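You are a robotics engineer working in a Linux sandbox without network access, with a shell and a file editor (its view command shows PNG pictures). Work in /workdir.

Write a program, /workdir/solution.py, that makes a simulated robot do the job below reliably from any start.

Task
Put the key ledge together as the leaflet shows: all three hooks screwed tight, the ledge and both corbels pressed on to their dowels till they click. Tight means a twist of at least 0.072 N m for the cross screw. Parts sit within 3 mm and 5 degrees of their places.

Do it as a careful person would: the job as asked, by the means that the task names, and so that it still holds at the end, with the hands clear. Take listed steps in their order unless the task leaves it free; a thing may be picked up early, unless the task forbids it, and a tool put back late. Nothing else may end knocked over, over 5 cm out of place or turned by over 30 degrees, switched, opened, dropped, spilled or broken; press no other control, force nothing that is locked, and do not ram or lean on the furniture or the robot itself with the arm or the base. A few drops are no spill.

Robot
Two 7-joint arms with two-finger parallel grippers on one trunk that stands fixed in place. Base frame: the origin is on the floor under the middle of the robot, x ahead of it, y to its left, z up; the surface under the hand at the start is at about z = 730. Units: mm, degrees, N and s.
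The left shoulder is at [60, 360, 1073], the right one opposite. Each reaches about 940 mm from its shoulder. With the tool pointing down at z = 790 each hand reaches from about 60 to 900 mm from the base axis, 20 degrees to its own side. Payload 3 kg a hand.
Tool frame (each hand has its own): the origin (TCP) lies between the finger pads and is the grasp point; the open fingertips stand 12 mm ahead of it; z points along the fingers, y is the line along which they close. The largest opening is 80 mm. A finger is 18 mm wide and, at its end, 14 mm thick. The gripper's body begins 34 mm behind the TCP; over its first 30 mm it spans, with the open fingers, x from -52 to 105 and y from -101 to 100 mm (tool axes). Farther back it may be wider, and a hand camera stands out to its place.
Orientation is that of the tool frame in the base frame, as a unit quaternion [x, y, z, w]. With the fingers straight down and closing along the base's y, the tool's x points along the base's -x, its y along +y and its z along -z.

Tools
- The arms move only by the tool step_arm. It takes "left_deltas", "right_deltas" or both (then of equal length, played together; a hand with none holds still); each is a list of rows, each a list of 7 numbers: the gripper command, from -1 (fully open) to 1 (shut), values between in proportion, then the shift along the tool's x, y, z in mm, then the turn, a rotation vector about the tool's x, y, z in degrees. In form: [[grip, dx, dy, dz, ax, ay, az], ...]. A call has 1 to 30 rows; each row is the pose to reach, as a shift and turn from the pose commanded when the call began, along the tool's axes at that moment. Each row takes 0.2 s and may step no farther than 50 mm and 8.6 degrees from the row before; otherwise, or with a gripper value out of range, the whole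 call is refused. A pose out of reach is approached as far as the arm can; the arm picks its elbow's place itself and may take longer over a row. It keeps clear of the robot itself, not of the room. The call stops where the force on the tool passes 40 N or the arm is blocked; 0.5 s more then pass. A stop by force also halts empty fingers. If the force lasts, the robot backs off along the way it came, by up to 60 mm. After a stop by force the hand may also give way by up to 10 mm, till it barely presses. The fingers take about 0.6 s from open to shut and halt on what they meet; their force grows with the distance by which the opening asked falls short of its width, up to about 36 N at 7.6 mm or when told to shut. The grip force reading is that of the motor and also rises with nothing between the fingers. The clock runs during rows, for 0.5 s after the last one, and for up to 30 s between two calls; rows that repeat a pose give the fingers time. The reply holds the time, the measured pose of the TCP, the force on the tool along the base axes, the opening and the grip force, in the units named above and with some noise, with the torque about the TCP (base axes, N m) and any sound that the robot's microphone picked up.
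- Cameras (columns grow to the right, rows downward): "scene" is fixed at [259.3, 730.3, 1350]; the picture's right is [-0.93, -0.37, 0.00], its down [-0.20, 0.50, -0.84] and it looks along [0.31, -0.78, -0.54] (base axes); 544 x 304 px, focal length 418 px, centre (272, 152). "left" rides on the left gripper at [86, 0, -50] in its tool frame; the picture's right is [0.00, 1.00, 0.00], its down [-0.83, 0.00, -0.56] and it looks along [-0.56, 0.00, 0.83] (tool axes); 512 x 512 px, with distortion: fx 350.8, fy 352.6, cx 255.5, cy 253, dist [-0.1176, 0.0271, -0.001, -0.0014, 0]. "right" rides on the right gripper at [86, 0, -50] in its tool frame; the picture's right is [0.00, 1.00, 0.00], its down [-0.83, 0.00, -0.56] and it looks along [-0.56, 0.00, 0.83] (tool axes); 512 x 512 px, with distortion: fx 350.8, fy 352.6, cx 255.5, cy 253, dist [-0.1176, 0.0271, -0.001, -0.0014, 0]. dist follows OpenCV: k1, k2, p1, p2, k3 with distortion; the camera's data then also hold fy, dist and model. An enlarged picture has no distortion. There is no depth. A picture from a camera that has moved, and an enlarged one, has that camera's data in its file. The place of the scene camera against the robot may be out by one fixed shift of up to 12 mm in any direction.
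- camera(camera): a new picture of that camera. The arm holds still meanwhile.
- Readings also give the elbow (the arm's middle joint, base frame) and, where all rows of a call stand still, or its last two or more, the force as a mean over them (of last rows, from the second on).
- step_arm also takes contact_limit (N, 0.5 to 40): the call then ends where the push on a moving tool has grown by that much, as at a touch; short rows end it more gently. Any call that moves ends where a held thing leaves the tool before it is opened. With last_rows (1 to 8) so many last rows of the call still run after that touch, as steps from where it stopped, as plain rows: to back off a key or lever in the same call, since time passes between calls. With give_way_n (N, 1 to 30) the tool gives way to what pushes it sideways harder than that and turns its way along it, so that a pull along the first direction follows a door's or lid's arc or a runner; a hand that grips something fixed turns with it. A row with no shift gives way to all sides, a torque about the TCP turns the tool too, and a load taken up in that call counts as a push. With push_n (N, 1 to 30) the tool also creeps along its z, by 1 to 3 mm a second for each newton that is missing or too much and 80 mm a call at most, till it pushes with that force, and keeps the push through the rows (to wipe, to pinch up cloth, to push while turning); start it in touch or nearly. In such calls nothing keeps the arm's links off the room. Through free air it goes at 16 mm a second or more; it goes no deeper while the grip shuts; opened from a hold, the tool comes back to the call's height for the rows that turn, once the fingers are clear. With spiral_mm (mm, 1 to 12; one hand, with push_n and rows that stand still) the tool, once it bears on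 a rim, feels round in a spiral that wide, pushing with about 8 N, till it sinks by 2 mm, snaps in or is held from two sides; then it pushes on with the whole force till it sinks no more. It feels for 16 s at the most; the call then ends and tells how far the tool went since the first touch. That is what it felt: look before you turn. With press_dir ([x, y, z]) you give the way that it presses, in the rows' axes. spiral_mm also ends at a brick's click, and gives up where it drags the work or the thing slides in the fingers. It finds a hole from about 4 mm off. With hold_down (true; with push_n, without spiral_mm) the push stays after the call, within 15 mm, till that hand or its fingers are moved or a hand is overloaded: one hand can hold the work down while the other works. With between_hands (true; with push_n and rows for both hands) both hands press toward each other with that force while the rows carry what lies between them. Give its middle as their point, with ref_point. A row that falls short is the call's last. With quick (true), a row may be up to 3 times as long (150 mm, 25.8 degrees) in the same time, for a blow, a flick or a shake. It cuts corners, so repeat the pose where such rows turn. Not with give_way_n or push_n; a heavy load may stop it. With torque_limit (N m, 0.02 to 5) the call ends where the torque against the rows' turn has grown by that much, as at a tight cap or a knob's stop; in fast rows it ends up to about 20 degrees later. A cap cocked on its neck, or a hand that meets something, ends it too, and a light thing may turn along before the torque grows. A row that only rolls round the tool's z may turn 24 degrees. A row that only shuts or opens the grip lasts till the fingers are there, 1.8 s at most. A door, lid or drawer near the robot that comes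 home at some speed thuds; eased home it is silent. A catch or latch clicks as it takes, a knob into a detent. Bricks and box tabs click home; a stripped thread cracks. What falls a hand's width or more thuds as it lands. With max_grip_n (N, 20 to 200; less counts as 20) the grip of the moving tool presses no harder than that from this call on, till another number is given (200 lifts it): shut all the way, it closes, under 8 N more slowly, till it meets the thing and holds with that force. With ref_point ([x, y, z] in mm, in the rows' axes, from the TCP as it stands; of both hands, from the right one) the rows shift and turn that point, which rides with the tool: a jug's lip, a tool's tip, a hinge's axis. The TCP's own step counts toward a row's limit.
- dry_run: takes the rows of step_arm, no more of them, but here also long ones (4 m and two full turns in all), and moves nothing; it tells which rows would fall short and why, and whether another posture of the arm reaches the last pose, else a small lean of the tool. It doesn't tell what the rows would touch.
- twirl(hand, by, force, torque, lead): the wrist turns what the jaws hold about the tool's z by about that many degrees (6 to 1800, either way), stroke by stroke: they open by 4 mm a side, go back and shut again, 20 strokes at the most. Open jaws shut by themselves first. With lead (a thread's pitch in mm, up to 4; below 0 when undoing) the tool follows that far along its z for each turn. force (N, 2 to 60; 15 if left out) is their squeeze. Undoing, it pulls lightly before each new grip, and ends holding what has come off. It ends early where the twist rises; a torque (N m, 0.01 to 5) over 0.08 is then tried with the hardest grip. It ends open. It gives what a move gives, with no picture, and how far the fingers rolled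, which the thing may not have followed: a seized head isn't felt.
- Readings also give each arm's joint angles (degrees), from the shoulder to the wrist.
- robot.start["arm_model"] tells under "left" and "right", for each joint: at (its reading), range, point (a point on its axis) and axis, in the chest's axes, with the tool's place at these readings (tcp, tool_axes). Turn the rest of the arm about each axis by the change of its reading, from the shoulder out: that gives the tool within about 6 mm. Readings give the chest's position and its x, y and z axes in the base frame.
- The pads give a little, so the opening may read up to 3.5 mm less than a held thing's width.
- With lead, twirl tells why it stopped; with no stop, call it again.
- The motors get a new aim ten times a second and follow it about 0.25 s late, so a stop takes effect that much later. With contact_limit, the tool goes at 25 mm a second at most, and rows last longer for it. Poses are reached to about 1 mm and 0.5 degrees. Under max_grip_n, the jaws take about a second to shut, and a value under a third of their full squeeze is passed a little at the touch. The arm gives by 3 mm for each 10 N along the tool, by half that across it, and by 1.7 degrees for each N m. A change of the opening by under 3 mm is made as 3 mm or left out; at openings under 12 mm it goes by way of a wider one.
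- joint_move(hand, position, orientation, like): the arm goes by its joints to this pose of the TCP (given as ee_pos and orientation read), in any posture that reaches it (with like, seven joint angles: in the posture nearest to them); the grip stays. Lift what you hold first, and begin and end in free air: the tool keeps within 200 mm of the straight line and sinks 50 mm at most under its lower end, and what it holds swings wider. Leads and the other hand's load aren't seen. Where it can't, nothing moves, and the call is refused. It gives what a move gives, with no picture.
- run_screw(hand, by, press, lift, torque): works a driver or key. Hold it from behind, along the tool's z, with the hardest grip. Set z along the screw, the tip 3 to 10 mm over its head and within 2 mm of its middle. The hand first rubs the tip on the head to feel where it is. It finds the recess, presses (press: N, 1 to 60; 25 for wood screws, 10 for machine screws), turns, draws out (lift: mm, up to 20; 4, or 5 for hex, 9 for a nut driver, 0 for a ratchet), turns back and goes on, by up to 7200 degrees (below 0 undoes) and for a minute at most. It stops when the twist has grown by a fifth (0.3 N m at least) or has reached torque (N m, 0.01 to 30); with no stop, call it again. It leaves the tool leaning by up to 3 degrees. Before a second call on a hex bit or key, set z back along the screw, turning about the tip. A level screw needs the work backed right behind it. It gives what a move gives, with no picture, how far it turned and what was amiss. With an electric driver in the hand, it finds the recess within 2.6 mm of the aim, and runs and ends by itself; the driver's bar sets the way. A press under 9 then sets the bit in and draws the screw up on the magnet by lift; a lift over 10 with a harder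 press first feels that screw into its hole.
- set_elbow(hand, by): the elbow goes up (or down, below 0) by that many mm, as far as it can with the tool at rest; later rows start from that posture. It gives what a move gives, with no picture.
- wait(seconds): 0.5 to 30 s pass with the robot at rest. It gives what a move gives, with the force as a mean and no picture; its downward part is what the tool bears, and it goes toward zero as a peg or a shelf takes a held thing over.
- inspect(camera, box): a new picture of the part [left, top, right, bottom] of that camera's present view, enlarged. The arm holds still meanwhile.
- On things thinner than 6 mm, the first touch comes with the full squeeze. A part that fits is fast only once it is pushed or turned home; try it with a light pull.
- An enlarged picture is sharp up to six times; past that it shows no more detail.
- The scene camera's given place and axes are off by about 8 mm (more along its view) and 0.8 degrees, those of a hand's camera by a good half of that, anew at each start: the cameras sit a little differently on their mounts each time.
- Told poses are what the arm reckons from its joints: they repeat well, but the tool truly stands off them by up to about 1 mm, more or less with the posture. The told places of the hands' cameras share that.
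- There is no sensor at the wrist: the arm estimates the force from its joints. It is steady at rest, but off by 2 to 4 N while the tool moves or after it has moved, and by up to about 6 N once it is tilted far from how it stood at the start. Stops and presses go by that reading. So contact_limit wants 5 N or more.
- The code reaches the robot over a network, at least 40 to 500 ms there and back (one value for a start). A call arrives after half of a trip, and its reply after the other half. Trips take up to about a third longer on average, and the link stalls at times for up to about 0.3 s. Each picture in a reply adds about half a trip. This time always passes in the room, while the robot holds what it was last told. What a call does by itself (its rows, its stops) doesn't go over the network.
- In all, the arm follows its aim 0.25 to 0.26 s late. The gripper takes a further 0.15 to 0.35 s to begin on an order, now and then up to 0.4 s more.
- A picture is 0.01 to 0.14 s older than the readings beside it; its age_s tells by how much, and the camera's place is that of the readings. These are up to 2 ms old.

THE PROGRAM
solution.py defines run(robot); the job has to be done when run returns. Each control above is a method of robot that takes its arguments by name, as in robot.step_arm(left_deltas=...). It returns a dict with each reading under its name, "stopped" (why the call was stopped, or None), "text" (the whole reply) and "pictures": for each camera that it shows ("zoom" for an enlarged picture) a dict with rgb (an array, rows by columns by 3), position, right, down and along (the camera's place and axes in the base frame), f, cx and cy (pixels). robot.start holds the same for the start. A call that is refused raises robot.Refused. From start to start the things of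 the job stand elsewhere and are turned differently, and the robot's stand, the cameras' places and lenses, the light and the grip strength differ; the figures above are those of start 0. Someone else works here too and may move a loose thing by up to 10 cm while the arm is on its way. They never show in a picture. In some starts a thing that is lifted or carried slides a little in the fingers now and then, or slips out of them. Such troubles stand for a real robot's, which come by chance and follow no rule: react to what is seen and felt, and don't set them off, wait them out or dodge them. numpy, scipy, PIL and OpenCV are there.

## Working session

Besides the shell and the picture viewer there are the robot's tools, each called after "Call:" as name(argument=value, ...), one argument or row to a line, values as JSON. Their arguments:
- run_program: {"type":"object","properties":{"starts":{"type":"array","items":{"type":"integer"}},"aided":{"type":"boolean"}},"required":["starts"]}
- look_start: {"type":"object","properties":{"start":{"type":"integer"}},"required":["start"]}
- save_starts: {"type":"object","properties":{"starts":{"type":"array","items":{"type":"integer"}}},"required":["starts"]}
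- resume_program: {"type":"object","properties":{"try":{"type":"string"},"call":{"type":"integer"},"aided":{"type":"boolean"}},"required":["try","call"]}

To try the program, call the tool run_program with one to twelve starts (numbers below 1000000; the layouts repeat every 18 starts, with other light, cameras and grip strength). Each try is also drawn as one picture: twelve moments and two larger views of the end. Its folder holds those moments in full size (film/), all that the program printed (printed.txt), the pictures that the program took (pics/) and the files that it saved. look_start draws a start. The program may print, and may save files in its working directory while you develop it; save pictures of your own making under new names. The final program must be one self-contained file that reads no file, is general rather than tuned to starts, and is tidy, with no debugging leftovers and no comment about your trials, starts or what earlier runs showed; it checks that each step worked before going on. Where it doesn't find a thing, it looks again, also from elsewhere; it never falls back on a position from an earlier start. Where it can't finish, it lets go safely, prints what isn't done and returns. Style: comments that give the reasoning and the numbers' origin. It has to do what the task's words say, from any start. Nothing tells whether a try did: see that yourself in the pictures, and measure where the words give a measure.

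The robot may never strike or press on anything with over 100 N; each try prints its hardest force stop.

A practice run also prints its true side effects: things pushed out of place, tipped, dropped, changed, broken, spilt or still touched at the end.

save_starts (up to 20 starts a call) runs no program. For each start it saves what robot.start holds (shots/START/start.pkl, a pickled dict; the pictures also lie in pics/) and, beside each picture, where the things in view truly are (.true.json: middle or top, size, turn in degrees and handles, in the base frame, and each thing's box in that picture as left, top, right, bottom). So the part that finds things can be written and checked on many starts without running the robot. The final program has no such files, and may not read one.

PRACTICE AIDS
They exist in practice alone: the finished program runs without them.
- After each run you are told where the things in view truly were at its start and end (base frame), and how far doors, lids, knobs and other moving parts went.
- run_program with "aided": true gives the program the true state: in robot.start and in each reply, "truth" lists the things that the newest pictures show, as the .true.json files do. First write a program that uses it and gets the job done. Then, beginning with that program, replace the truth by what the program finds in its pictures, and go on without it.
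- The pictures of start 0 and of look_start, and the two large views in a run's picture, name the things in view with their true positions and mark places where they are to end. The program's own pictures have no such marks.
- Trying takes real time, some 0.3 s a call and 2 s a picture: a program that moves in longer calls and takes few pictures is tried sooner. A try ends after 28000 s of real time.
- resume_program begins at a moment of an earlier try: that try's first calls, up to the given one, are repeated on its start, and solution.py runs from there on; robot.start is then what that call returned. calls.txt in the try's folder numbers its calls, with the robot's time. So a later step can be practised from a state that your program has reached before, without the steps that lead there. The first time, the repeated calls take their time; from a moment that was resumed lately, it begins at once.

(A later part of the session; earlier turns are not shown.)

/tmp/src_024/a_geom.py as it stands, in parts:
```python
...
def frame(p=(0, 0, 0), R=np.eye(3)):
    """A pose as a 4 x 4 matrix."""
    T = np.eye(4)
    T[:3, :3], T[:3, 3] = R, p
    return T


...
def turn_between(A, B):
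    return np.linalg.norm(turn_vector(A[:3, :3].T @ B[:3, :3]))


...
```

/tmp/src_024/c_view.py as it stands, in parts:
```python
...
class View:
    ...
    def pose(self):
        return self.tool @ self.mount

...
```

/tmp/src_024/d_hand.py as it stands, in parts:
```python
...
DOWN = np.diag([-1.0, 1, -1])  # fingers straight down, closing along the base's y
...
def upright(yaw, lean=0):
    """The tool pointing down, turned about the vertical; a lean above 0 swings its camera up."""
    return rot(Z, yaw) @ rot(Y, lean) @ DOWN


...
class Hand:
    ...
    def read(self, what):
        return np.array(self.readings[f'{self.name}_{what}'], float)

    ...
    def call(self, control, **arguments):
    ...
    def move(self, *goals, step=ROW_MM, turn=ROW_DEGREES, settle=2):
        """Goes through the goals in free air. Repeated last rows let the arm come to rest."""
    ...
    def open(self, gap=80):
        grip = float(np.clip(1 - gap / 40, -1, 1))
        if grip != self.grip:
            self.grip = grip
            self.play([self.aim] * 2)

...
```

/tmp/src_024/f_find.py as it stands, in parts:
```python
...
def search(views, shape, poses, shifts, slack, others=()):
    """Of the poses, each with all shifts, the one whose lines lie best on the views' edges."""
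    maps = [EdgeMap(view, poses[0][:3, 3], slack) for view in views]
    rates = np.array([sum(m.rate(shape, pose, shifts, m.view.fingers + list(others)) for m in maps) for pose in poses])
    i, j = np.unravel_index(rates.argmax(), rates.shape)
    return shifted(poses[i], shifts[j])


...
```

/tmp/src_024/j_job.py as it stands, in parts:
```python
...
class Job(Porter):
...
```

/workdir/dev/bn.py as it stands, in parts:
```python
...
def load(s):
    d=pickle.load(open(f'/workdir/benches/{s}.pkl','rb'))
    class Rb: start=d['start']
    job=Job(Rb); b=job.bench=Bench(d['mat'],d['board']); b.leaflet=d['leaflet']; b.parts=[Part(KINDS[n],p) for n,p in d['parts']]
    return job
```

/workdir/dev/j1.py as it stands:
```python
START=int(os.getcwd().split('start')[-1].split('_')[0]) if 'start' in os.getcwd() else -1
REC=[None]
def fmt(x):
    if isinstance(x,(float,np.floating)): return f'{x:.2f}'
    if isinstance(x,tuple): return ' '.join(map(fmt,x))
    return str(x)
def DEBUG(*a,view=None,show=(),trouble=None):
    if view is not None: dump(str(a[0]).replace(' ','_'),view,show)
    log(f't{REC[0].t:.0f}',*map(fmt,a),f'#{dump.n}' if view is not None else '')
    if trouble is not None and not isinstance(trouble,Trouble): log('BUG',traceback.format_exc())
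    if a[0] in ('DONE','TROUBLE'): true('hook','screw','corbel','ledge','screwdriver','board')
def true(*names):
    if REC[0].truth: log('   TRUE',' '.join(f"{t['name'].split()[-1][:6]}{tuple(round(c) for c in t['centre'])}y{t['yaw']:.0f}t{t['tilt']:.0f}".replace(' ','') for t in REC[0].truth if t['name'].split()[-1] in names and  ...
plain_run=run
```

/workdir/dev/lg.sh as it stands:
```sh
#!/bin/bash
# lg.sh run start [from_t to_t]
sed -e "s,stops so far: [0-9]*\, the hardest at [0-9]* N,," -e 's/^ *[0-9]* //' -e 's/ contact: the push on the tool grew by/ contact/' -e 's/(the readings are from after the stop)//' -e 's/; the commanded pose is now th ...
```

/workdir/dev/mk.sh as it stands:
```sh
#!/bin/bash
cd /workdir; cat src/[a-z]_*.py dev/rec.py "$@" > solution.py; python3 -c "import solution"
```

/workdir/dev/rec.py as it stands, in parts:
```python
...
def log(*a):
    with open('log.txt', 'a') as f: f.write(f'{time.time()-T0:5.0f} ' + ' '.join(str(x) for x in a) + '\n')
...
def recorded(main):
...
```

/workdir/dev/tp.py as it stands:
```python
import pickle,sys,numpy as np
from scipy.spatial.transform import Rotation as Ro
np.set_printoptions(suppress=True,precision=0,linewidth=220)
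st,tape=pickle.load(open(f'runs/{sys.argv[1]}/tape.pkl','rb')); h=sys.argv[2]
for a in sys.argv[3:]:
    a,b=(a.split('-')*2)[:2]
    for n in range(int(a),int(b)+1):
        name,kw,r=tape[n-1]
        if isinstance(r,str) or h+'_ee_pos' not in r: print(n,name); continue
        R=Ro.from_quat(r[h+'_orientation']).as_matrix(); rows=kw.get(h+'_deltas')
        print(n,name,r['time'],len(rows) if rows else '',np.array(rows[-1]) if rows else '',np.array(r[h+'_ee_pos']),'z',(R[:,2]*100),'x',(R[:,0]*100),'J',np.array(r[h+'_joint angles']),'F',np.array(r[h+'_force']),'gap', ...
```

View /tmp/m.png

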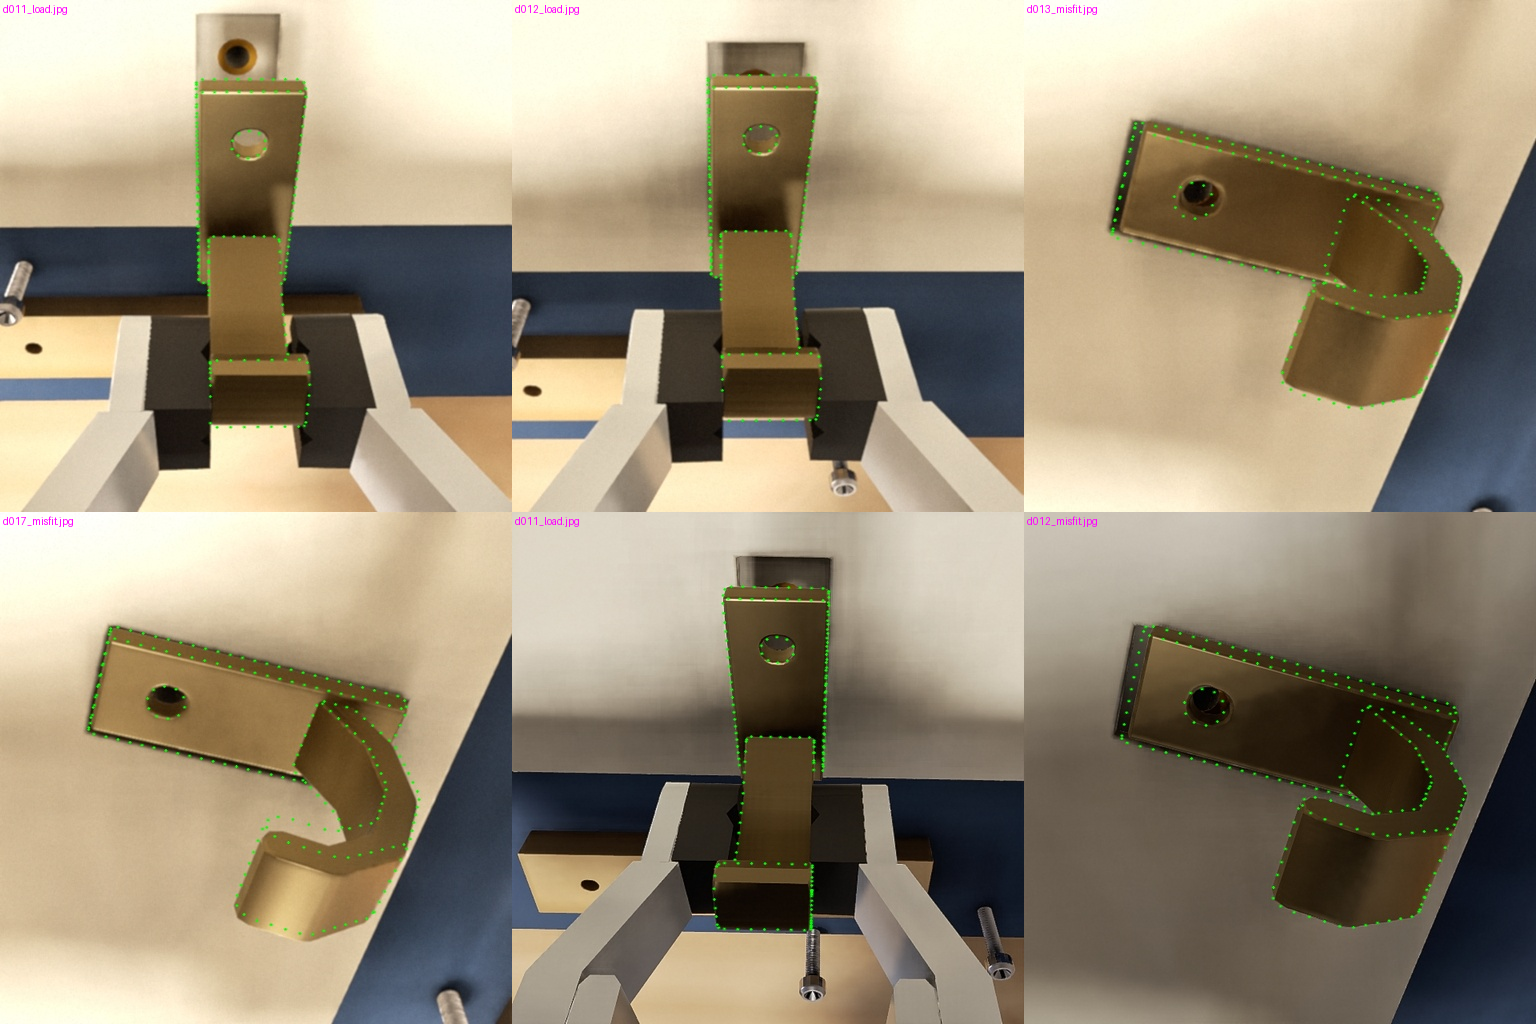

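```bash
cd /workdir && dev/lg.sh 024 31 | grep "run_screw\|driven\|head\|TROUBLE\|DONE\|odd" | cut -c1-250 | sed -n 8,75p
```

```text
t590 DONE tighten 3 screw(s) 
t649 head [-0.03 0.2 0.31] 1.00 tip [1.66 -0.03 172.32] #39
 [366 run_screw t=710.5] turned: 748.0
t710 driven [-5.21 1.39 21.9] [0.23 1.59 -0.] 163.56 
t721 head [-0.07 0.36 -0.76] 0.98 tip [4.48 0.57 172.51] #42
 [379 run_screw t=780.9] turned: 938.0
t781 driven [-4.87 3.17 20.1] [1.67 1.59 -0.] 140.38 
t852 head [-0.03 -0.15 -4.46] 1.00 tip [0.5 -0.05 172.1] #49
 [418 run_screw t=920.8] turned: 41.0
t921 driven [-3.01 3.42 20.4] [0.17 1.33 -0.] 125.38 
t932 head [-0.05 -0.15 -4.79] 0.98 tip [1.66 -0.06 172.26] #52
 [432 run_screw t=996.8] turned: 41.0
t997 driven [-2.7 1.9 18.89] [0.17 0.82 -0.] 124.72 
t1008 head [-0.01 -0.05 -4.91] 1.00 tip [1.57 -0.51 172.2] #55
 [441 run_screw t=1060.6] turned: 4.0 | stopped: the twist has grown
t1061 driven [-1.65 -0.45 13.34] [-0.45 1.15 0.] 179.31 
t1063 DONE tighten 2 screw(s) 
t1071 head [-0.41 0.17 0.87] 1.00 tip [1.91 -0.7 172.06] #58
 [455 run_screw t=1142.6] turned: 41.0
t1143 driven [-2.44 2.77 23.64] [0.17 1.59 -0.] 125.59 
t1154 head [-0.35 0.17 0.54] 0.96 tip [3.36 -0.42 171.97] #61
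 [466 run_screw t=1214.1] turned: 41.0
t1214 driven [-1.94 0.87 23.21] [0.02 1.54 -0.] 125.49 
t1226 head [-0.4 0.19 0.18] 0.95 tip [3.14 -0.47 172.] #64
 [474 run_screw t=1276.1] turned: 41.0
t1276 driven [-2.4 1.07 22.49] [0.17 1.33 -0.] 125.49 
t1288 head [-0.37 0.34 -0.48] 0.96 tip [3.3 -0.51 171.99] #67
 [488 run_screw t=1350.6] turned: 41.0
t1351 driven [-1.77 1.21 21.98] [-0.03 1.69 0.] 125.59 
t1362 head [-0.46 0.39 -0.04] 0.96 tip [3.47 -0.48 172.03] #70
 [502 run_screw t=1409.8] turned: 0.0 | stopped: the bit has found no recess
t1410 driven [0.6 -0.78 17.5] [-0.87 -1.22 0.] -62.10 
t1412 odd stop the bit has found no recess 
t1418 head [-0.33 0.28 -0.52] 0.93 tip [3.48 -0.46 172.12] #73
 [516 run_screw t=1478.4] turned: 40.0
t1478 driven [-1.3 1.8 21.72] [-0.08 1.33 0.] 125.23 
t1490 head [-0.34 0.32 -0.81] 0.96 tip [3.38 -0.59 172.17] #76
 [530 run_screw t=1550.4] turned: 41.0
t1550 driven [-2.58 2.2 20.57] [-0.12 2. 0.] 125.08 
t1562 head [-0.43 0.18 -2.72] 1.00 tip [3.22 -0.86 172.21] #79
 [540 run_screw t=1619.6] turned: 41.0
t1620 driven [-2.06 1.83 19.88] [0.06 1.38 -0.] 125.90 
t1622 TROUBLE the screw doesn't get tight 
t1660 head [-0.44 0.2 -2.02] 0.98 tip [3.32 -0.66 172.09] #82
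 [566 run_screw t=1723.2] turned: 41.0
t1723 driven [-2.35 1.49 20.24] [0.01 1.54 -0.] 125.84 
t1735 head [-0.33 0.14 -2.64] 1.00 tip [3.73 -0.59 171.97] #85
 [574 run_screw t=1788.1] turned: 41.0
t1788 driven [-2.6 1.41 20.35] [-0.14 1.49 0.] 125.59 
t1800 head [-0.42 0.02 -4.36] 0.96 tip [3.96 -0.71 171.92] #88
 [582 run_screw t=1851.6] turned: 41.0
t1852 driven [-1.51 1.46 19.85] [0.07 1.13 -0.] 125.08 
t1863 head [-0.4 -0.05 -3.94] 0.98 tip [3.9 -0.73 171.9] #91
 [596 run_screw t=1927.4] turned: 41.0
t1927 driven [-2.24 1.82 18.57] [-0.24 1.54 0.] 125.74 
t1939 head [-0.36 -0.03 -4.22] 0.95 tip [4.14 -0.62 171.87] #94
 [609 run_screw t=1992.2] turned: 5.0 | stopped: the twist has grown
t1992 driven [-0.34 -0.59 14.09] [-0.69 0.43 0.] -153.87 
t1994 DONE tighten 1 screw(s) 
t2002 head [0.04 0.26 0.38] 0.98 tip [4.01 -1.1 171.79] #97
 [617 run_screw t=2065.2] turned: 948.0
t2065 driven [-3.18 4.01 21.75] [1.42 2.03 -0.] 136.93 
t2076 head [-0.15 0.17 -1.94] 0.96 tip [5.73 -0. 171.7] #100
 [631 run_screw t=2152.8] turned: 71.0
t2153 driven [-2.61 2.35 21.82] [1.92 1.45 -0.] 124.97 
t2225 head [-0.04 0.23 -2.24] 0.96 tip [-0.54 -0.37 171.28] #107
 [667 run_screw t=2290.3] turned: 41.0
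t2290 driven [-2.76 3.19 21.55] [-0.25 0.77 0.] 125.49 
```

```bash
cd /workdir && dev/lg.sh 024 23 1480 1900 | grep -v " leg \|review\|board \[" | cut -c1-200 | head -70; grep -h "thumbed\|pressed\|nudged\|spiralled" runs/024_start*/log.txt | cut -c7-100
```

```text
t1491 load screwdriver [1.07 -0. -0.89] [-0. -0.31 0.31] 0.80 30.20 #68
 [500 step_arm t=1498.0] stopped in row 10 (right hand): the force on the tool changed by as much as was asked
t1498 put screwdriver [-0.09 -0.41 1.72] [-1.1 -1.3 1.3]
t1502 sight screwdriver [-0.06 2.21 0.68] [-0.04 -0.61 -1.] 0.79 #69
t1502 DONE press 2 corbel(s) on 
 TRUE hook(619,13,774)y-90t0 hook(619,-82,774)y-90t0 hook(619,-177,774)y-89t0 screw(631,13,751)y-60t0 ledge(765,-83,772)y-90t0 screw(631,-82,751)y-92t0 corbel(751,263,765)y-8t16 corbel(665,233,765)y86
t1518 sight corbel [-0.6 -0.05 0.26] [0.27 1.24 1.23] 1.00 #70
t1527 gripped left 19.60 20.00 [0.21 0.17 -0.34] lean 16.00 [1.3 0.2 1.4]
 [513 step_arm t=1528.8] stopped in row 4 (left hand): the held thing left the tool
t1529 TROUBLE the left hand has lost its load 
 TRUE hook(619,13,774)y-90t0 hook(619,-82,774)y-90t0 hook(619,-177,774)y-89t0 screw(631,13,751)y-60t0 ledge(765,-83,772)y-90t0 screw(631,-82,751)y-92t0 corbel(749,264,764)y-8t15 corbel(665,233,765)y86
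t1551 classify [741.41 287.94 741.76] ['corbel 0.81 428']
t1551 found corbel [749.27 265. 764.52] [-0.24 -0.04 0.97]
t1567 sight corbel [-1.28 -1.02 0.21] [0.44 0.52 -0.35] 1.00 #71
t1576 gripped right 19.60 20.00 [0.39 0.39 -0.33] lean 30.00 [-2.1 -0.3 1.6]
t1587 load corbel [-0.17 -0.09 0.39] [-0.24 -0.25 0.06] 0.88 19.60 #72
t1591 load corbel [0.02 0.01 0.] [-0.02 0.07 -0.01] 0.94 19.60 #73
 [552 step_arm t=1606.4] stopped in row 8 (right hand): the force on the tool changed by as much as was asked
t1608 lowered [0.04 -0.54 15.26] [0.64 0.26 10.26] [-0.3 -2.3 0.8]
 [554 step_arm t=1611.9] stopped in row 16 (right hand): the force on the tool changed by as much as was asked
t1612 nudged 1.60 
 [555 step_arm t=1615.6] stopped in row 14 (right hand): the force on the tool changed by as much as was asked
 [556 step_arm t=1619.6] stopped in row 16 (right hand): the force on the tool changed by as much as was asked
t1620 pressed [2.31 0.19 0.28] [0.1 -1.5 4.6] 0 
t1630 misfit corbel [0. 0.23 2.34] [0.14 -0.27 -1.12] 0.99 #74
t1645 thumbed right [2.29 -0.23 0.63] 0 
t1649 DONE press 1 corbel(s) on 
 TRUE hook(619,13,774)y-89t0 hook(619,-82,774)y-90t0 hook(620,-177,774)y-89t0 screw(631,13,751)y-60t0 ledge(765,-83,772)y-90t0 screw(632,-82,751)y-92t0 corbel(749,264,764)y-8t15 corbel(657,-254,785)y-
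t1661 sight corbel [-0.12 -0.66 0.32] [-0.81 0.49 -0.04] 0.97 #75
t1670 gripped left 19.60 20.00 [0.14 -0.42 -0.3] lean 14.88 [0.8 0. 2.]
t1676 load corbel [-0.29 -0.1 0.03] [0.08 -0.13 -0.16] 0.84 19.60 #76
t1680 load corbel [0.06 0.01 -0.04] [-0.01 -0.04 -0.01] 0.99 19.60 #77
t1690 lowered [-0.17 -0.21 16.12] [0.13 -0.51 1.22] [0.6 0.7 4.7]
 [589 step_arm t=1693.5] heard: snap | stopped in row 15 (left hand): the force on the tool changed by as much as was asked
t1694 pressed [0.28 -0.05 -0.18] [0. 0.4 3.] 1 
t1697 DONE press the ledge on 
 TRUE hook(619,13,774)y-89t0 hook(619,-82,774)y-90t0 hook(620,-177,774)y-89t0 screw(631,13,751)y-60t0 ledge(765,-83,772)y-90t0 corbel(655,90,784)y-90t0 corbel(657,-254,785)y-91t0 board(643,-82,753)y-9
t1711 sight ledge [-0.09 -0.04 0.22] [-0.16 0.01 0.02] 1.00 #78
t1722 gripped right 15.90 16 [-0.01 0.51 -0.48] lean 0.00 [-1.4 0.1 1.9]
t1727 load ledge [0. -0.11 0.05] [-0.03 -0.07 0.04] 0.95 15.90 #79
t1730 load ledge [0.01 -0.13 0.01] [-0.03 -0.09 0.05] 0.95 15.90 #80
 [616 step_arm t=1747.4] stopped in row 14 (right hand): the force on the tool changed by as much as was asked
t1749 lowered [-0.42 0.56 15.13] [0.08 0.06 2.13] [-1.9 -1.8 -2.8]
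 [618 step_arm t=1752.8] heard: snap | stopped in row 16 (right hand): the force on the tool changed by as much as was asked
t1753 pressed [0.31 -0.23 0.74] [-0.6 -0.5 -2.3] 1 
t1775 thumbed left [0.73 -1.25 0.51] 0 
t1785 unwind left [-38.3 -46.1 44.1 152.1 32.6 68.2 -17.8] [410.6 300.4 1050.2]
t1787 unwound [7.5 -33.5 2.3 154.2 1.3 59.2 9.] [409.9 299.7 1050.4]
t1804 thumbed right [1.98 -0.21 0.09] 0 
t1807 DONE all 
 TRUE hook(619,13,774)y-89t0 hook(620,-82,774)y-90t0 hook(620,-177,774)y-89t0 screw(632,13,751)y-60t0 ledge(696,-82,791)y-90t0 screw(633,-82,751)y-92t0 corbel(655,90,784)y-90t0 corbel(658,-254,785)y-9
end; robot time 1814.0 cpu 41
t2036 pressed [ 0.82 -0.09 -0.07] [-0.9 -0.2  1.6] 1 
t2187 pressed [ 0.1   0.43 -2.68] [-2.9 -1.4 -1.6] 1 
t2237 pressed [ 0.51  0.34 -0.33] [-0.4 -0.3 -4.1] 1 
t2259 thumbed left [ 1.71 -0.41 -1.07] 0 
t2281 thumbed right [ 3.13 -1.7  -0.34] 0 
t1612 nudged 1.60 
t1620 pressed [2.31 0.19 0.28] [ 0.1 -1.5  4.6] 0 
t1645 thumbed right [ 2.29 -0.23  0.63] 0 
t1694 pressed [ 0.28 -0.05 -0.18] [0.  0.4 3. ] 1 
t1753 pressed [ 0.31 -0.23  0.74] [-0.6 -0.5 -2.3] 1 
t1775 thumbed left [ 0.73 -1.25  0.51] 0 
t1804 thumbed right [ 1.98 -0.21  0.09] 0 
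t1429 pressed [0.47 0.03 0.29] [ 1.3 -0.7  2.7] 1 
t1512 pressed [ 0.49 -0.05  0.41] [-2.6 -0.3  5.3] 1 
t1554 pressed [-0.28  0.29 -0.53] [-1.4 -0.9 -0.7] 1 
t1571 thumbed right [ 2.09 -0.09 -0.25] 0 
t1586 thumbed right [ 2.58 -0.07 -1.12] 0 
t1657 pressed [0.35 0.01 0.61] [0.2 0.7 3.3] 1 
t1718 nudged 11.65 
t1722 spiralled -0.44 
t1722 pressed [ 0.48  0.07 -0.44] [-2.   0.1  0.3] 1 
t1767 nudged 1.25 
t1770 pressed [ 0.82 -0.36  0.55] [ 1.1 -3.1 -2.3] 1 
t1787 thumbed right [ 1.17 -0.15 -0.29] 0 
t1803 thumbed right [ 1.74  0.43 -0.38] 0 
t2816 pressed [ 1.22  0.33 -0.13] [-1.6 -4.   2.4] 1 
t2865 pressed [ 0.3  -0.48  0.29] [-0.5 -0.4  3.1] 1 
t2920 nudged 1.33 
t2929 pressed [ 0.49  1.12 -0.07] [-2.1 -0.1 -0.8] 1 
t2951 thumbed left [ 1.62 -0.29 -0.59] 0 
t2973 thumbed right [ 1.76 -1.56  0.67] 0 
t1680 nudged 0.87 
t1684 pressed [ 0.6   0.15 -0.34] [0.5 0.8 1.7] 1 
t1742 nudged 1.83 
t1746 pressed [-0.63 -0.02  0.73] [-0.3 -1.6  3.4] 1 
t1800 pressed [-0.26  0.34 -1.  ] [0.6 1.7 3.2] 1 
t1822 thumbed left [ 1.42 -0.52 -1.64] 0 
t1844 thumbed right [ 0.52  0.47 -1.39] 0 
t1603 pressed [ 0.43 -0.12  0.45] [-0.3  1.7 -0.7] 1 
t1642 pressed [ 1.12 -0.03 -0.01] [0.3 1.1 1.3] 1 
t1688 pressed [0.48 0.03 0.37] [ 1.4  0.9 -1.2] 1 
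t1704 thumbed left [ 1.89 -0.44  0.27] 0 
t1725 thumbed right [ 2.13 -0.36 -0.02] 0 
```

```bash
cd /workdir && python3 dev/tp.py 024_start31 right 364-366 377-379 416-418 440-441 453-455 464-466 | grep -v inspect | cut -c1-230; python3 - <<'E'
import pickle
st,tape=pickle.load(open('runs/024_start31/tape.pkl','rb')); print(tape[454][2]['text'][-600:])
st,tape=pickle.load(open('runs/024_start23/tape.pkl','rb'))
last=None
for n,(name,kw,r) in enumerate(tape,1):
    if n>545 and not isinstance(r,str) and r.get('truth'):
        c=[(t['centre'],t['yaw'],t['tilt']) for t in r['truth'] if t['name']=='corbel' and t['centre'][2]>780]
        if c!=last: print(n,c); last=c
E
python3 dev/tp.py 024_start23 right 550-557 | cut -c1-230
```

```text
365 step_arm 651.6   [ 380. -440.  999.] z [   1.   -0. -100.] x [-100.    0.   -1.] J [-41. -39.  29. 162.  22.  54. -31.] F [-0.  0.  1.] gap 60.1 0.0  
366 run_screw 710.5   [ 380. -440.  999.] z [   1.   -0. -100.] x [-100.    0.   -1.] J [-41. -38.  28. 162.  21.  54. -31.] F [-1. -0.  0.] gap 60.1 0.0  
377 step_arm 728.7   [ 380. -440.  999.] z [   1.   -0. -100.] x [-100.    0.   -1.] J [-41. -38.  28. 162.  21.  54. -30.] F [-1.  1. -0.] gap 60.1 0.0  
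378 step_arm 730.1   [ 380. -440.  999.] z [   1.   -0. -100.] x [-100.    0.   -1.] J [-41. -38.  28. 162.  21.  54. -30.] F [-1.  1. -0.] gap 60.1 0.1  
379 run_screw 780.9   [ 380. -440.  999.] z [   1.   -0. -100.] x [-100.    0.   -1.] J [-41. -38.  28. 162.  21.  54. -30.] F [0. 1. 1.] gap 60.1 0.0  
416 step_arm 861.1   [ 382. -441. 1000.] z [  -0.   -0. -100.] x [-100.   -1.    0.] J [-38. -37.  26. 162.  19.  54. -29.] F [-1.  1. -1.] gap 59.9 0.2  
417 step_arm 862.4   [ 382. -441. 1000.] z [  -0.   -0. -100.] x [-100.   -1.    0.] J [-38. -37.  26. 162.  19.  54. -29.] F [-1.  1. -1.] gap 59.9 0.1  
418 run_screw 920.8   [ 382. -441. 1000.] z [  -0.   -0. -100.] x [-100.   -1.    0.] J [-38. -37.  25. 162.  18.  54. -29.] F [ 0.  1. -1.] gap 59.9 0.1  
440 step_arm 1011.8   [ 382. -441. 1000.] z [  -0.   -0. -100.] x [-100.   -1.    0.] J [-38. -37.  25. 162.  18.  54. -29.] F [-1.  2.  0.] gap 59.9 0.1  
441 run_screw 1060.6   [ 382. -441. 1000.] z [  -0.   -0. -100.] x [-100.   -1.    0.] J [-38. -37.  25. 162.  18.  54. -29.] F [-1.  0. -0.] gap 59.9 0.0  the twist has grown
453 step_arm 1079.8   [ 382. -441. 1000.] z [  -0.   -0. -100.] x [-100.   -1.    0.] J [-38. -37.  25. 162.  18.  54. -29.] F [-0.  2.  0.] gap 59.9 0.1  
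454 step_arm 1081.2   [ 382. -441. 1000.] z [  -0.   -0. -100.] x [-100.   -1.    0.] J [-38. -37.  25. 162.  18.  54. -29.] F [-0.  2.  0.] gap 59.9 0.0  
455 run_screw 1142.6   [ 382. -441. 1000.] z [  -0.   -0. -100.] x [-100.   -1.    0.] J [-38. -37.  25. 162.  18.  54. -28.] F [0. 0. 0.] gap 59.9 0.0  
464 step_arm 1159.1   [ 382. -441. 1000.] z [  -0.   -0. -100.] x [-100.   -1.    0.] J [-38. -37.  25. 162.  18.  54. -28.] F [0. 2. 0.] gap 59.9 0.0  
465 step_arm 1160.5   [ 382. -441. 1000.] z [  -0.   -0. -100.] x [-100.   -1.    0.] J [-38. -37.  25. 162.  18.  54. -28.] F [0. 2. 0.] gap 59.9 0.1  
466 run_screw 1214.1   [ 382. -441. 1000.] z [  -0.   -0. -100.] x [-100.   -1.    0.] J [-37. -37.  24. 162.  18.  54. -28.] F [ 0.  2. -0.] gap 59.9 0.0  
 -1.8, 0.2]
left_torque: [0.04, 0.04, 0.1]
left_finger_gap: 32.6
left_finger_force: 38.0
left_joint angles: [-1.6, 44.4, 46.8, 87.6, -33.5, 64.4, -182.0]
left_elbow: [323.1, 307.1, 1259.0]
right_ee_pos: [381.8, -441.2, 1000.4]
right_orientation: [-0.004, 1.0, 0.0, -0.002]
right_force: [0.1, 0.0, 0.5]
right_torque: [0.12, -0.03, -0.04]
right_finger_gap: 59.9
right_finger_force: 0.0
right_joint angles: [-37.6, -36.8, 24.8, 161.7, 18.0, 54.0, -28.5]
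right_elbow: [-20.8, -254.1, 1371.1]
chest position: [-0.0, 0.1, 1072.9]
chest axes: [[1.0, 0.0, 0.0], [0.0, 1.0, 0.0], [0.0, 0.0, 1.0]]
turned: 41.0
546 [([656.0, -254.0, 799.0], -89.0, 0)]
547 [([657.0, -255.0, 799.0], -89.0, 0)]
548 [([656.0, -254.0, 799.0], -89.0, 0)]
550 [([657.0, -255.0, 799.0], -89.0, 0)]
552 [([657.0, -254.0, 794.0], -89.0, 0)]
554 [([657.0, -254.0, 785.0], -89.0, 1)]
555 [([658.0, -254.0, 785.0], -89.0, 2)]
556 [([658.0, -254.0, 785.0], -89.0, 3)]
557 [([657.0, -254.0, 785.0], -91.0, 0)]
566 [([658.0, -254.0, 786.0], -91.0, 3)]
567 [([657.0, -254.0, 785.0], -91.0, 0)]
578 [([748.0, 264.0, 790.0], -8.0, 15), ([657.0, -254.0, 785.0], -91.0, 0)]
579 [([654.0, 90.0, 825.0], -90.0, 0), ([657.0, -254.0, 785.0], -91.0, 0)]
582 [([654.0, 90.0, 804.0], -90.0, 0), ([657.0, -254.0, 785.0], -91.0, 0)]
585 [([654.0, 90.0, 805.0], -90.0, 0), ([657.0, -254.0, 785.0], -91.0, 0)]
586 [([654.0, 90.0, 800.0], -90.0, 0), ([657.0, -254.0, 785.0], -91.0, 0)]
587 [([655.0, 90.0, 785.0], -90.0, 0), ([657.0, -254.0, 785.0], -91.0, 0)]
589 [([655.0, 90.0, 784.0], -90.0, 0), ([657.0, -254.0, 785.0], -91.0, 0)]
624 [([656.0, 90.0, 785.0], -90.0, 1), ([658.0, -254.0, 786.0], -91.0, 1)]
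625 [([655.0, 90.0, 784.0], -90.0, 0), ([657.0, -254.0, 785.0], -91.0, 0)]
633 [([656.0, 90.0, 785.0], -90.0, 1), ([658.0, -254.0, 786.0], -91.0, 1)]
634 [([655.0, 90.0, 784.0], -90.0, 0), ([658.0, -254.0, 785.0], -91.0, 0)]
550 step_arm 1602.6 3 [ 1. -0. -0. -0.  0.  0.  0.] [ 677. -254.  807.] z [-50.  -1. -87.] x [-87.  -1.  50.] J [ 18.  53. -13.  76.  14.  82.   1.] F [ 0. -2.  2.] gap 19.6 43.3  
551 step_arm 1604.0 3 [1. 0. 0. 0. 0. 0. 0.] [ 677. -254.  807.] z [-50.  -1. -87.] x [-87.  -1.  50.] J [ 18.  53. -13.  76.  14.  82.   1.] F [ 0. -2.  2.] gap 19.6 43.3  
552 step_arm 1606.4 14 [ 1. -8.  0. 14.  0.  0.  0.] [ 678. -254.  801.] z [-50.  -1. -87.] x [-87.  -1.  50.] J [ 18.  53. -13.  76.  14.  82.   1.] F [-0. -2.  1.] gap 19.6 42.5  , as far along as the tool got
553 wait 1607.8   [ 678. -254.  802.] z [-50.  -1. -87.] x [-87.  -1.  50.] J [ 18.  53. -13.  76.  14.  82.   1.] F [-0. -2.  1.] gap 19.6 43.2  
554 step_arm 1611.9 24 [  1. -12.  -0.  21.   0.   0.   0.] [ 678. -254.  793.] z [-51.  -1. -86.] x [-86.  -1.  51.] J [ 18.  55. -13.  74.  14.  82.   1.] F [-1. -1.  2.] gap 19.6 43.7  , as far along as the tool got
555 step_arm 1615.6 18 [ 1. -9. -0. 16.  0.  0.  0.] [ 679. -254.  792.] z [-50.  -1. -86.] x [-86.  -1.  50.] J [ 18.  55. -13.  74.  14.  82.   1.] F [-1. -2.  3.] gap 19.7 43.7  , as far along as the tool got
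556 step_arm 1619.6 18 [ 1. -9. -0. 16.  0.  0.  0.] [ 680. -254.  792.] z [-50.  -1. -86.] x [-86.  -1.  50.] J [ 17.  55. -12.  74.  14.  82.   1.] F [ 0. -2.  5.] gap 19.7 43.1  , as far along as the tool got
557 step_arm 1621.1 2 [0. 0. 0. 0. 0. 0. 0.] [ 678. -253.  791.] z [-50.  -1. -86.] x [-86.  -1.  50.] J [ 18.  55. -12.  75.  14.  82.   1.] F [-0. -2.  1.] gap 31.7 0.1  
```

```bash
cd /workdir && cat > dev/rs.py <<'E'
import pickle,sys,glob,re,numpy as np
for f in sorted(glob.glob(f'runs/{sys.argv[1]}_start*/tape.pkl')):
    st,tape=pickle.load(open(f,'rb')); last=dict(st); out=[]
    for n,(name,kw,r) in enumerate(tape,1):
        if isinstance(r,str): continue
        if name=='run_screw':
            h=kw['hand']; j0=last[h+'_joint angles']; j1=r[h+'_joint angles']
            t=re.search(r'turned: (\S+)',r['text'])
            out.append(f"{h[0]}{j0[6]:.0f}>{j1[6]:.0f}:{float(t.group(1)):.0f}{'!' if r['stopped'] else ''}")
        last.update({k:v for k,v in r.items() if v is not None})
    print(f[9:16],' '.join(out))
E
python3 dev/rs.py 024; python3 dev/tp.py 024_start31 left 454-456 | cut -c1-230
```

```text
start18 l-75>-156:769 l-62>-179:949 l-54>-36:421! l-47>-176:899 l-46>-174:869 l-77>-71:399! l-58>-162:749 l-48>-165:909 l-43>-75:481!
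start22 
start23 l-62>-196:612 l-54>-171:888 l-50>-25:679! l-64>-185:472 l-54>-162:868 l-45>-127:833! l-56>-167:749 l-47>-164:699 l-43>37:639!
start24 
start25 
start26 l-59>-175:889 l-54>-180:868 l-54>38:356! l-47>-168:868
start28 r-30>74:719 r-28>86:757 r-27>80:516 r-72>46:84! r-78>96:898 r-71>80:353 r-69>72:605! r-77>81:928 r-76>77:798 r-75>-86:516!
start30 r-72>-88:505! r-64>-97:258! r-62>99:919 r-58>95:948 r-55>-88:144! r-63>81:918 r-64>81:919 r-64>-148:371! r-74>75:818 r-76>78:918 r-75>-87:456!
start31 l-71>-163:748 l-60>-176:938 l-54>-189:41 l-54>-189:41 l-54>-139:4! l-46>-182:41 l-48>-183:41 l-48>-182:41 l-47>-183:41 l-47>-21:0! l-48>-183:40 l-47>-184:41 l-47>-182:41 l-37>-176:41 l-40>-178:41 l-47>-183:41 l-48>-183:41 l-47>-107:5! l-43>-170:948 l-43>-181:71 l-44>-180:41 l-44>-180:41 l-44>-180:40 l-44>-180:41 l-44>-181:40 l-44>-166:18!
start32 
start34 l-71>-194:787 l-57>-179:868 l-50>-106:293! l-43>-181:483 l-44>-172:869 l-44>24:623! l-42>-42:0! l-42>-162:668 l-42>-165:678 l-42>-138:641!
start35 l-75>-193:21! l-69>-189:81! l-64>-115:114! l-62>-179:909 l-60>-177:858 l-60>-110:5! l-71>-160:818 l-60>-169:939 l-54>-11:405! l-48>-169:909 l-49>-169:859 l-48>-179:307!
454 step_arm 1081.2 3 [1. 0. 0. 0. 0. 0. 0.] [635. -37. 940.] z [   0.   -0. -100.] x [ -0. 100.  -0.] J [ 15.  36.  24.  89. -16.  58. -46.] F [ 1. -1.  0.] gap 32.8 37.7  
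455 run_screw 1142.6   [634. -32. 939.] z [  -3.    0. -100.] x [ 58. -81.  -2.] J [  -2.   44.   47.   88.  -34.   64. -182.] F [ 1. -2.  0.] gap 32.6 38.0  
456 step_arm 1144.8 7 [  1.  -1.   1. -30.   0.   0.   0.] [633. -32. 969.] z [  -2.    1. -100.] x [ 58. -81.  -2.] J [   0.   41.   44.   87.  -29.   66. -184.] F [-0. -0. -2.] gap 32.6 37.2  
```

```bash
cd /workdir && cat > /tmp/rs2.py <<'E'
import pickle,sys,glob,re,numpy as np
np.set_printoptions(suppress=True,precision=1,linewidth=200)
for s in (31,34,18):
    st,tape=pickle.load(open(f'runs/024_start{s}/tape.pkl','rb')); last=dict(st)
    for n,(name,kw,r) in enumerate(tape,1):
        if isinstance(r,str): continue
        if name=='run_screw':
            h=kw['hand']; t=re.search(r'turned: (\S+)',r['text']); p=last[h+'_ee_pos']
            def sc(T):
                c=[t for t in T if t['name']=='cross screw' and abs(t['centre'][1]-p[1])<15]
                return (c[0]['centre'],c[0]['yaw']) if c else None
            d=[(t['centre'],t['tilt']) for t in last['truth'] if 'driver' in t['name']]
            print(s,n,f"{r['time']-last['time']:.0f}s",t.group(1),np.array(last[h+'_joint angles']).round(),np.array(last[h+'_force']),np.array(last[h+'_torque'])*100,sc(last['truth']),np.array(p))
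        last.update({k:v for k,v in r.items() if v is not None})
E
python3 /tmp/rs2.py | cut -c1-200
```

```text
31 366 59s 748.0 [ 51.  28. -26. 103.  15.  52. -71.] [-0.8  0.4  0.5] [-5. -1. 12.] ([634.0, 61.0, 756.0], -61.0) [634.5  58.9 940.8]
31 379 51s 938.0 [ 22.  25.   6. 104.  -3.  51. -60.] [-0.2 -1.1  0.2] [13. -3.  7.] ([633.0, 61.0, 754.0], -102.0) [633.4  55.8 940.1]
31 418 58s 41.0 [  6.  27.  24. 104. -13.  52. -54.] [-0.9 -0.1  1.6] [-7. -6.  8.] ([633.0, 61.0, 752.0], 53.0) [633.5  60.2 941.1]
31 432 54s 41.0 [  5.  28.  25. 103. -14.  52. -54.] [-0.5  0.   0. ] [-10. -13.   7.] ([633.0, 61.0, 752.0], -135.0) [633.8  58.8 940.2]
31 441 49s 4.0 [  6.  27.  24. 103. -14.  52. -54.] [-1.  -0.7  1.4] [ -6. -14.  10.] ([633.0, 61.0, 751.0], 43.0) [633.6  58.3 940.5]
31 455 61s 41.0 [ 15.  36.  24.  89. -16.  58. -46.] [ 1.2 -1.2  0.1] [14. 18.  5.] ([633.0, -34.0, 756.0], 46.0) [634.6 -36.7 940.1]
31 466 54s 41.0 [ 19.  36.  20.  89. -14.  58. -48.] [ 1.6 -0.7  0. ] [-6. 17.  8.] ([633.0, -34.0, 755.0], -137.0) [634.8 -37.9 939.5]
31 474 48s 41.0 [ 18.  36.  21.  89. -14.  58. -48.] [ 0.7 -2.1  0.5] [18.  9. 11.] ([633.0, -34.0, 755.0], 43.0) [634.6 -38.  940.4]
31 488 52s 41.0 [ 19.  36.  20.  89. -14.  58. -47.] [0.7 1.1 0.4] [-24.  15.   6.] ([633.0, -34.0, 755.0], -139.0) [634.6 -38.9 940. ]
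31 502 37s 0.0 [ 18.  36.  21.  89. -14.  58. -47.] [ 0.2 -0.9 -1.1] [ 3.  3. -4.] ([633.0, -34.0, 754.0], 41.0) [634.5 -37.9 940.4]
31 516 50s 40.0 [ 18.  36.  21.  89. -14.  58. -48.] [-1.   0.2 -1. ] [-14. -19.  -1.] ([633.0, -34.0, 754.0], -32.0) [635.  -38.1 940.5]
31 530 50s 41.0 [ 19.  36.  20.  89. -14.  58. -47.] [-0.5  0.  -1.2] [-13.  -6.  20.] ([633.0, -34.0, 754.0], 128.0) [635.  -38.9 940.2]
31 540 53s 41.0 [ 18.  36.  21.  88. -14.  59. -47.] [0.  0.1 0.6] [ 4. 16.  3.] ([633.0, -34.0, 753.0], -52.0) [635.2 -38.4 941.1]
31 566 54s 41.0 [ -1.  44.  46.  87. -34.  63. -37.] [-0.6 -0.2 -0.9] [-10.  -1.  12.] ([633.0, -35.0, 753.0], 128.0) [634.9 -38.7 940.4]
31 574 51s 41.0 [  4.  41.  39.  88. -28.  61. -40.] [-0.2 -1.   1. ] [ 5. -7.  7.] ([633.0, -35.0, 752.0], -53.0) [634.8 -39.1 940.4]
31 582 50s 41.0 [ 18.  36.  21.  89. -14.  58. -47.] [ 1.8 -0.2  0.8] [-1. 24. 16.] ([633.0, -35.0, 752.0], 127.0) [634.8 -39.4 940.4]
31 596 54s 41.0 [ 19.  36.  20.  88. -14.  58. -48.] [-0.9  0.7 -1.9] [-19. -21.  21.] ([633.0, -35.0, 752.0], -54.0) [635.3 -39.2 939.7]
31 609 44s 5.0 [ 19.  36.  20.  89. -14.  58. -47.] [-0.1  0.9 -0.8] [-11.  11.   7.] ([633.0, -35.0, 751.0], 127.0) [634.7 -39.9 939.6]
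31 617 61s 948.0 [ 28.  49.  20.  66. -16.  67. -43.] [ 1.   0.5 -0.2] [-4.  0. 17.] ([634.0, -130.0, 756.0], -109.0) [ 636.2 -134.8  940.1]
31 631 66s 71.0 [ 30.  48.  16.  68. -13.  66. -43.] [-0.5 -0.2 -0.5] [-14.  -7.   8.] ([634.0, -130.0, 754.0], 42.0) [ 634.8 -136.4  939.6]
31 667 59s 41.0 [ 30.  47.  16.  69. -13.  66. -44.] [ 0.8 -1.6  0.4] [ 4. -1. 13.] ([634.0, -130.0, 753.0], -144.0) [ 634.9 -130.1  939.4]
31 680 51s 41.0 [ 31.  47.  14.  69. -12.  66. -44.] [0.7 0.8 0.7] [-13.  17.   9.] ([634.0, -130.0, 753.0], 36.0) [ 635.  -131.   939.3]
31 691 54s 40.0 [ 30.  47.  16.  69. -13.  66. -44.] [-1.4 -0.5  1.6] [ -5. -27.  14.] ([633.0, -130.0, 752.0], -143.0) [ 634.8 -130.8  939.1]
31 700 51s 41.0 [ 31.  47.  15.  69. -12.  65. -44.] [-0.6 -1.3  0.7] [  4. -13.  14.] ([633.0, -130.0, 752.0], 37.0) [ 634.5 -131.4  939.1]
31 714 54s 40.0 [ 31.  47.  14.  68. -11.  66. -44.] [ 0.3  0.1 -1.2] [-13.   5.  12.] ([633.0, -130.0, 752.0], -143.0) [ 634.  -132.   939.7]
31 722 49s 18.0 [ 30.  48.  16.  68. -13.  66. -44.] [-1.5 -0.5 -0.8] [ -9. -12.  15.] ([633.0, -130.0, 751.0], 37.0) [ 634.7 -132.   939.3]
34 387 65s 787.0 [ 59.  33. -33.  97.  21.  56. -71.] [ 2.   1.5 -0.4] [-20.  -1.   8.] ([633.0, 11.0, 756.0], -35.0) [631.5   8.1 942.4]
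34 397 56s 868.0 [ 30.  29.   2.  97.  -2.  54. -57.] [ 0.1  1.1 -0.2] [-12. -11.   2.] ([632.0, 11.0, 754.0], -141.0) [631.2   5.7 942.7]
34 436 57s 293.0 [ 12.  30.  23.  98. -14.  54. -50.] [ 1.2  0.7 -0.2] [ 0.  0. 10.] ([632.0, 11.0, 752.0], 45.0) [631.1  10.2 942.4]
34 450 60s 483.0 [ 21.  41.  22.  80. -17.  62. -43.] [-0.6 -0.4 -0.9] [ 20. -12.  13.] ([632.0, -84.0, 756.0], 3.0) [631.2 -87.  941.7]
34 463 58s 869.0 [ 24.  40.  19.  80. -14.  62. -44.] [0.8 1.4 0.2] [-3. -5. 22.] ([632.0, -84.0, 754.0], 125.0) [630.3 -87.6 942.3]
34 472 53s 623.0 [ 24.  41.  19.  80. -14.  62. -44.] [0.2 0.4 0. ] [0. 2. 0.] ([633.0, -84.0, 752.0], -48.0) [630.1 -90.9 942.9]
34 504 63s 0.0 [ 36.  57.  15.  51. -13.  74. -42.] [ 0.7 -0.3 -0.6] [16. -3.  0.] ([633.0, -179.0, 756.0], -78.0) [ 632.  -180.4  941.8]
34 514 48s 668.0 [ 36.  57.  14.  50. -12.  74. -42.] [ 1.6 -0.4 -1.1] [-4. -1. 21.] ([633.0, -179.0, 756.0], -131.0) [ 632.8 -181.3  940.9]
34 522 52s 678.0 [ 36.  57.  15.  50. -12.  74. -42.] [ 1.3  0.9 -1. ] [-3. -1. -1.] ([633.0, -179.0, 754.0], -129.0) [ 632.7 -182.   941.5]
34 531 53s 641.0 [ 37.  58.  14.  49. -13.  74. -42.] [1.2 1.2 0.2] [-15.   3.  10.] ([633.0, -179.0, 752.0], -131.0) [ 632.6 -183.5  941.8]
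18 466 63s 769.0 [ 58.  29. -34. 103.  20.  54. -75.] [-1.4 -0.7 -1. ] [  0. -21.   2.] ([633.0, 61.0, 756.0], 47.0) [634.4  62.  941.9]
18 475 54s 949.0 [ 25.  25.   3. 104.  -1.  51. -62.] [ 0.4 -1.  -1.5] [ 3. -2. -5.] ([633.0, 61.0, 754.0], -5.0) [633.4  58.4 941.6]
18 486 38s 421.0 [  8.  27.  23. 103. -13.  52. -54.] [-1.7 -0.1 -1.2] [ -1. -15.   2.] ([633.0, 61.0, 752.0], 137.0) [632.   55.7 942.1]
18 518 61s 899.0 [ 17.  35.  21.  90. -14.  57. -47.] [-0.5 -0.6 -2.3] [ 4. -5.  0.] ([633.0, -34.0, 756.0], -155.0) [634.  -33.8 941. ]
18 526 61s 869.0 [ 17.  36.  22.  89. -16.  58. -46.] [-1.2  0.2 -0.7] [ -5. -12.   0.] ([633.0, -34.0, 754.0], 39.0) [631.9 -39.4 940.8]
18 689 46s 399.0 [ 74.  47. -53.  88.  40.  65. -77.] [ 0.5 -1.   0.1] [14.  8. -5.] ([633.0, -34.0, 752.0], -142.0) [633.4 -34.5 941.3]
18 703 57s 749.0 [ 56.  48. -24.  68.  19.  67. -58.] [ 1.4  0.5 -0.5] [-5.  7. -6.] ([633.0, -129.0, 756.0], -13.0) [ 634.4 -131.4  941.5]
18 711 54s 909.0 [ 38.  46.   4.  68.  -4.  66. -48.] [-0.4  0.3 -0.4] [ 5. -4.  4.] ([633.0, -129.0, 754.0], -26.0) [ 633.7 -133.9  941.6]
18 744 48s 481.0 [ 28.  47.  18.  69. -14.  66. -43.] [-1.4 -0.9 -1.4] [  5. -13.   4.] ([633.0, -129.0, 752.0], 144.0) [ 634.3 -127.8  940.7]
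```

```bash
cd /workdir && cat > dev/x3.py <<'E'
LIMIT,CPU_LIMIT=400,200
def main(robot):
    REC[0]=robot; job=Job(robot); h=job.left
    def show(w): log(w,REC[0].t,h.read('joint angles'),h.read('elbow'),h.pose[:3,3],round(turn_between(h.pose,h.aim),2),(h.pose-h.aim)[:3,3])
    def up(by=400):
        show('before')
        try: h.call('set_elbow',hand='left',by=by)
        except Trouble as e: log(e)
        show(' after')
    job.right.move(frame((420,-330,1050),DOWN))
    h.move(frame((560,150,950),upright(-100))); up()
    h.move(frame((450,60,930),upright(120,-55))); up()
    h.move(frame((380,440,1000),DOWN)); up()
    h.move(frame((600,0,930),upright(90)))
    h.move(frame((520,440,1000),upright(0))); up()
    h.move(frame((380,60,930),upright(0)));
    h.move(frame((500,460,1000),upright(-90))); up()
    h.move(frame((700,100,900),upright(0,-20))); up(-60); up()
    h.move(frame((400,100,930),upright(120,-55)))
    h.move(frame((380,440,1000),DOWN)); up(30); up()
    h.move(frame((500,500,950),upright(-60)))
    h.move(frame((400,100,1000),upright(60)))
    h.move(frame((380,440,1000),upright(-60)))
    h.move(frame((400,100,1000),upright(60))); up()
run=recorded(main)
E
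dev/mk.sh dev/j1.py dev/x3.py; dev/lg.sh 024 35 | grep "run_screw" | head -4 | cut -c1-200
```

```text
 [383 run_screw t=689.9]  | turned: 21.0 | stopped: the bit has found no recess
 [392 run_screw t=732.0]  | turned: 81.0 | stopped: the bit has found no recess
 [402 run_screw t=782.2]  | turned: 114.0 | stopped: the bit has left its recess
 [434 run_screw t=904.0]  | turned: 909.0
```

Call:
run_program(
  starts=[0],
)

```text
start 0: the program ran to its end; ended at 83 s after 28 calls; force stops 0; side effects: none; picture: runs/025_start0/film.png
truly, at the start (base frame, mm): key hook middle [478.0, 96.0, 757.0], turned -98.0 degrees; key hook middle [504.0, 221.0, 758.0], turned 64.0 degrees; key hook middle [499.0, 48.0, 758.0], turned 105.0 degrees; cross screw middle [594.0, 254.0, 749.0], turned -179.0 degrees; ledge middle [765.0, -33.0, 772.0], turned -90.0 degrees; cross screw middle [554.0, -62.0, 749.0], turned 174.0 degrees; corbel middle [701.0, 232.0, 765.0], turned -90.0 degrees; corbel middle [743.0, 293.0, 765.0], turned -65.0 degrees; cross screw middle [494.0, -161.0, 749.0], turned -174.0 degrees; cross screwdriver middle [640.0, -323.0, 753.0], turned 0.0 degrees; back board middle [645.0, -33.0, 753.0], turned -90.0 degrees; blue work board middle [640.0, -33.0, 741.0], turned -90.0 degrees; leaflet middle [927.0, -114.0, 863.0], turned -92.0 degrees
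truly, at the end (base frame, mm): key hook middle [478.0, 96.0, 757.0], turned -98.0 degrees; key hook middle [504.0, 221.0, 758.0], turned 64.0 degrees; key hook middle [499.0, 48.0, 758.0], turned 105.0 degrees; cross screw middle [594.0, 254.0, 749.0], turned -179.0 degrees; ledge middle [765.0, -33.0, 772.0], turned -90.0 degrees; cross screw middle [554.0, -62.0, 749.0], turned 174.0 degrees; corbel middle [701.0, 232.0, 765.0], turned -90.0 degrees; corbel middle [743.0, 293.0, 765.0], turned -65.0 degrees; cross screw middle [494.0, -161.0, 749.0], turned -174.0 degrees; cross screwdriver middle [640.0, -323.0, 753.0], turned 0.0 degrees; back board middle [645.0, -33.0, 753.0], turned -90.0 degrees; blue work board middle [640.0, -33.0, 741.0], turned -90.0 degrees
```

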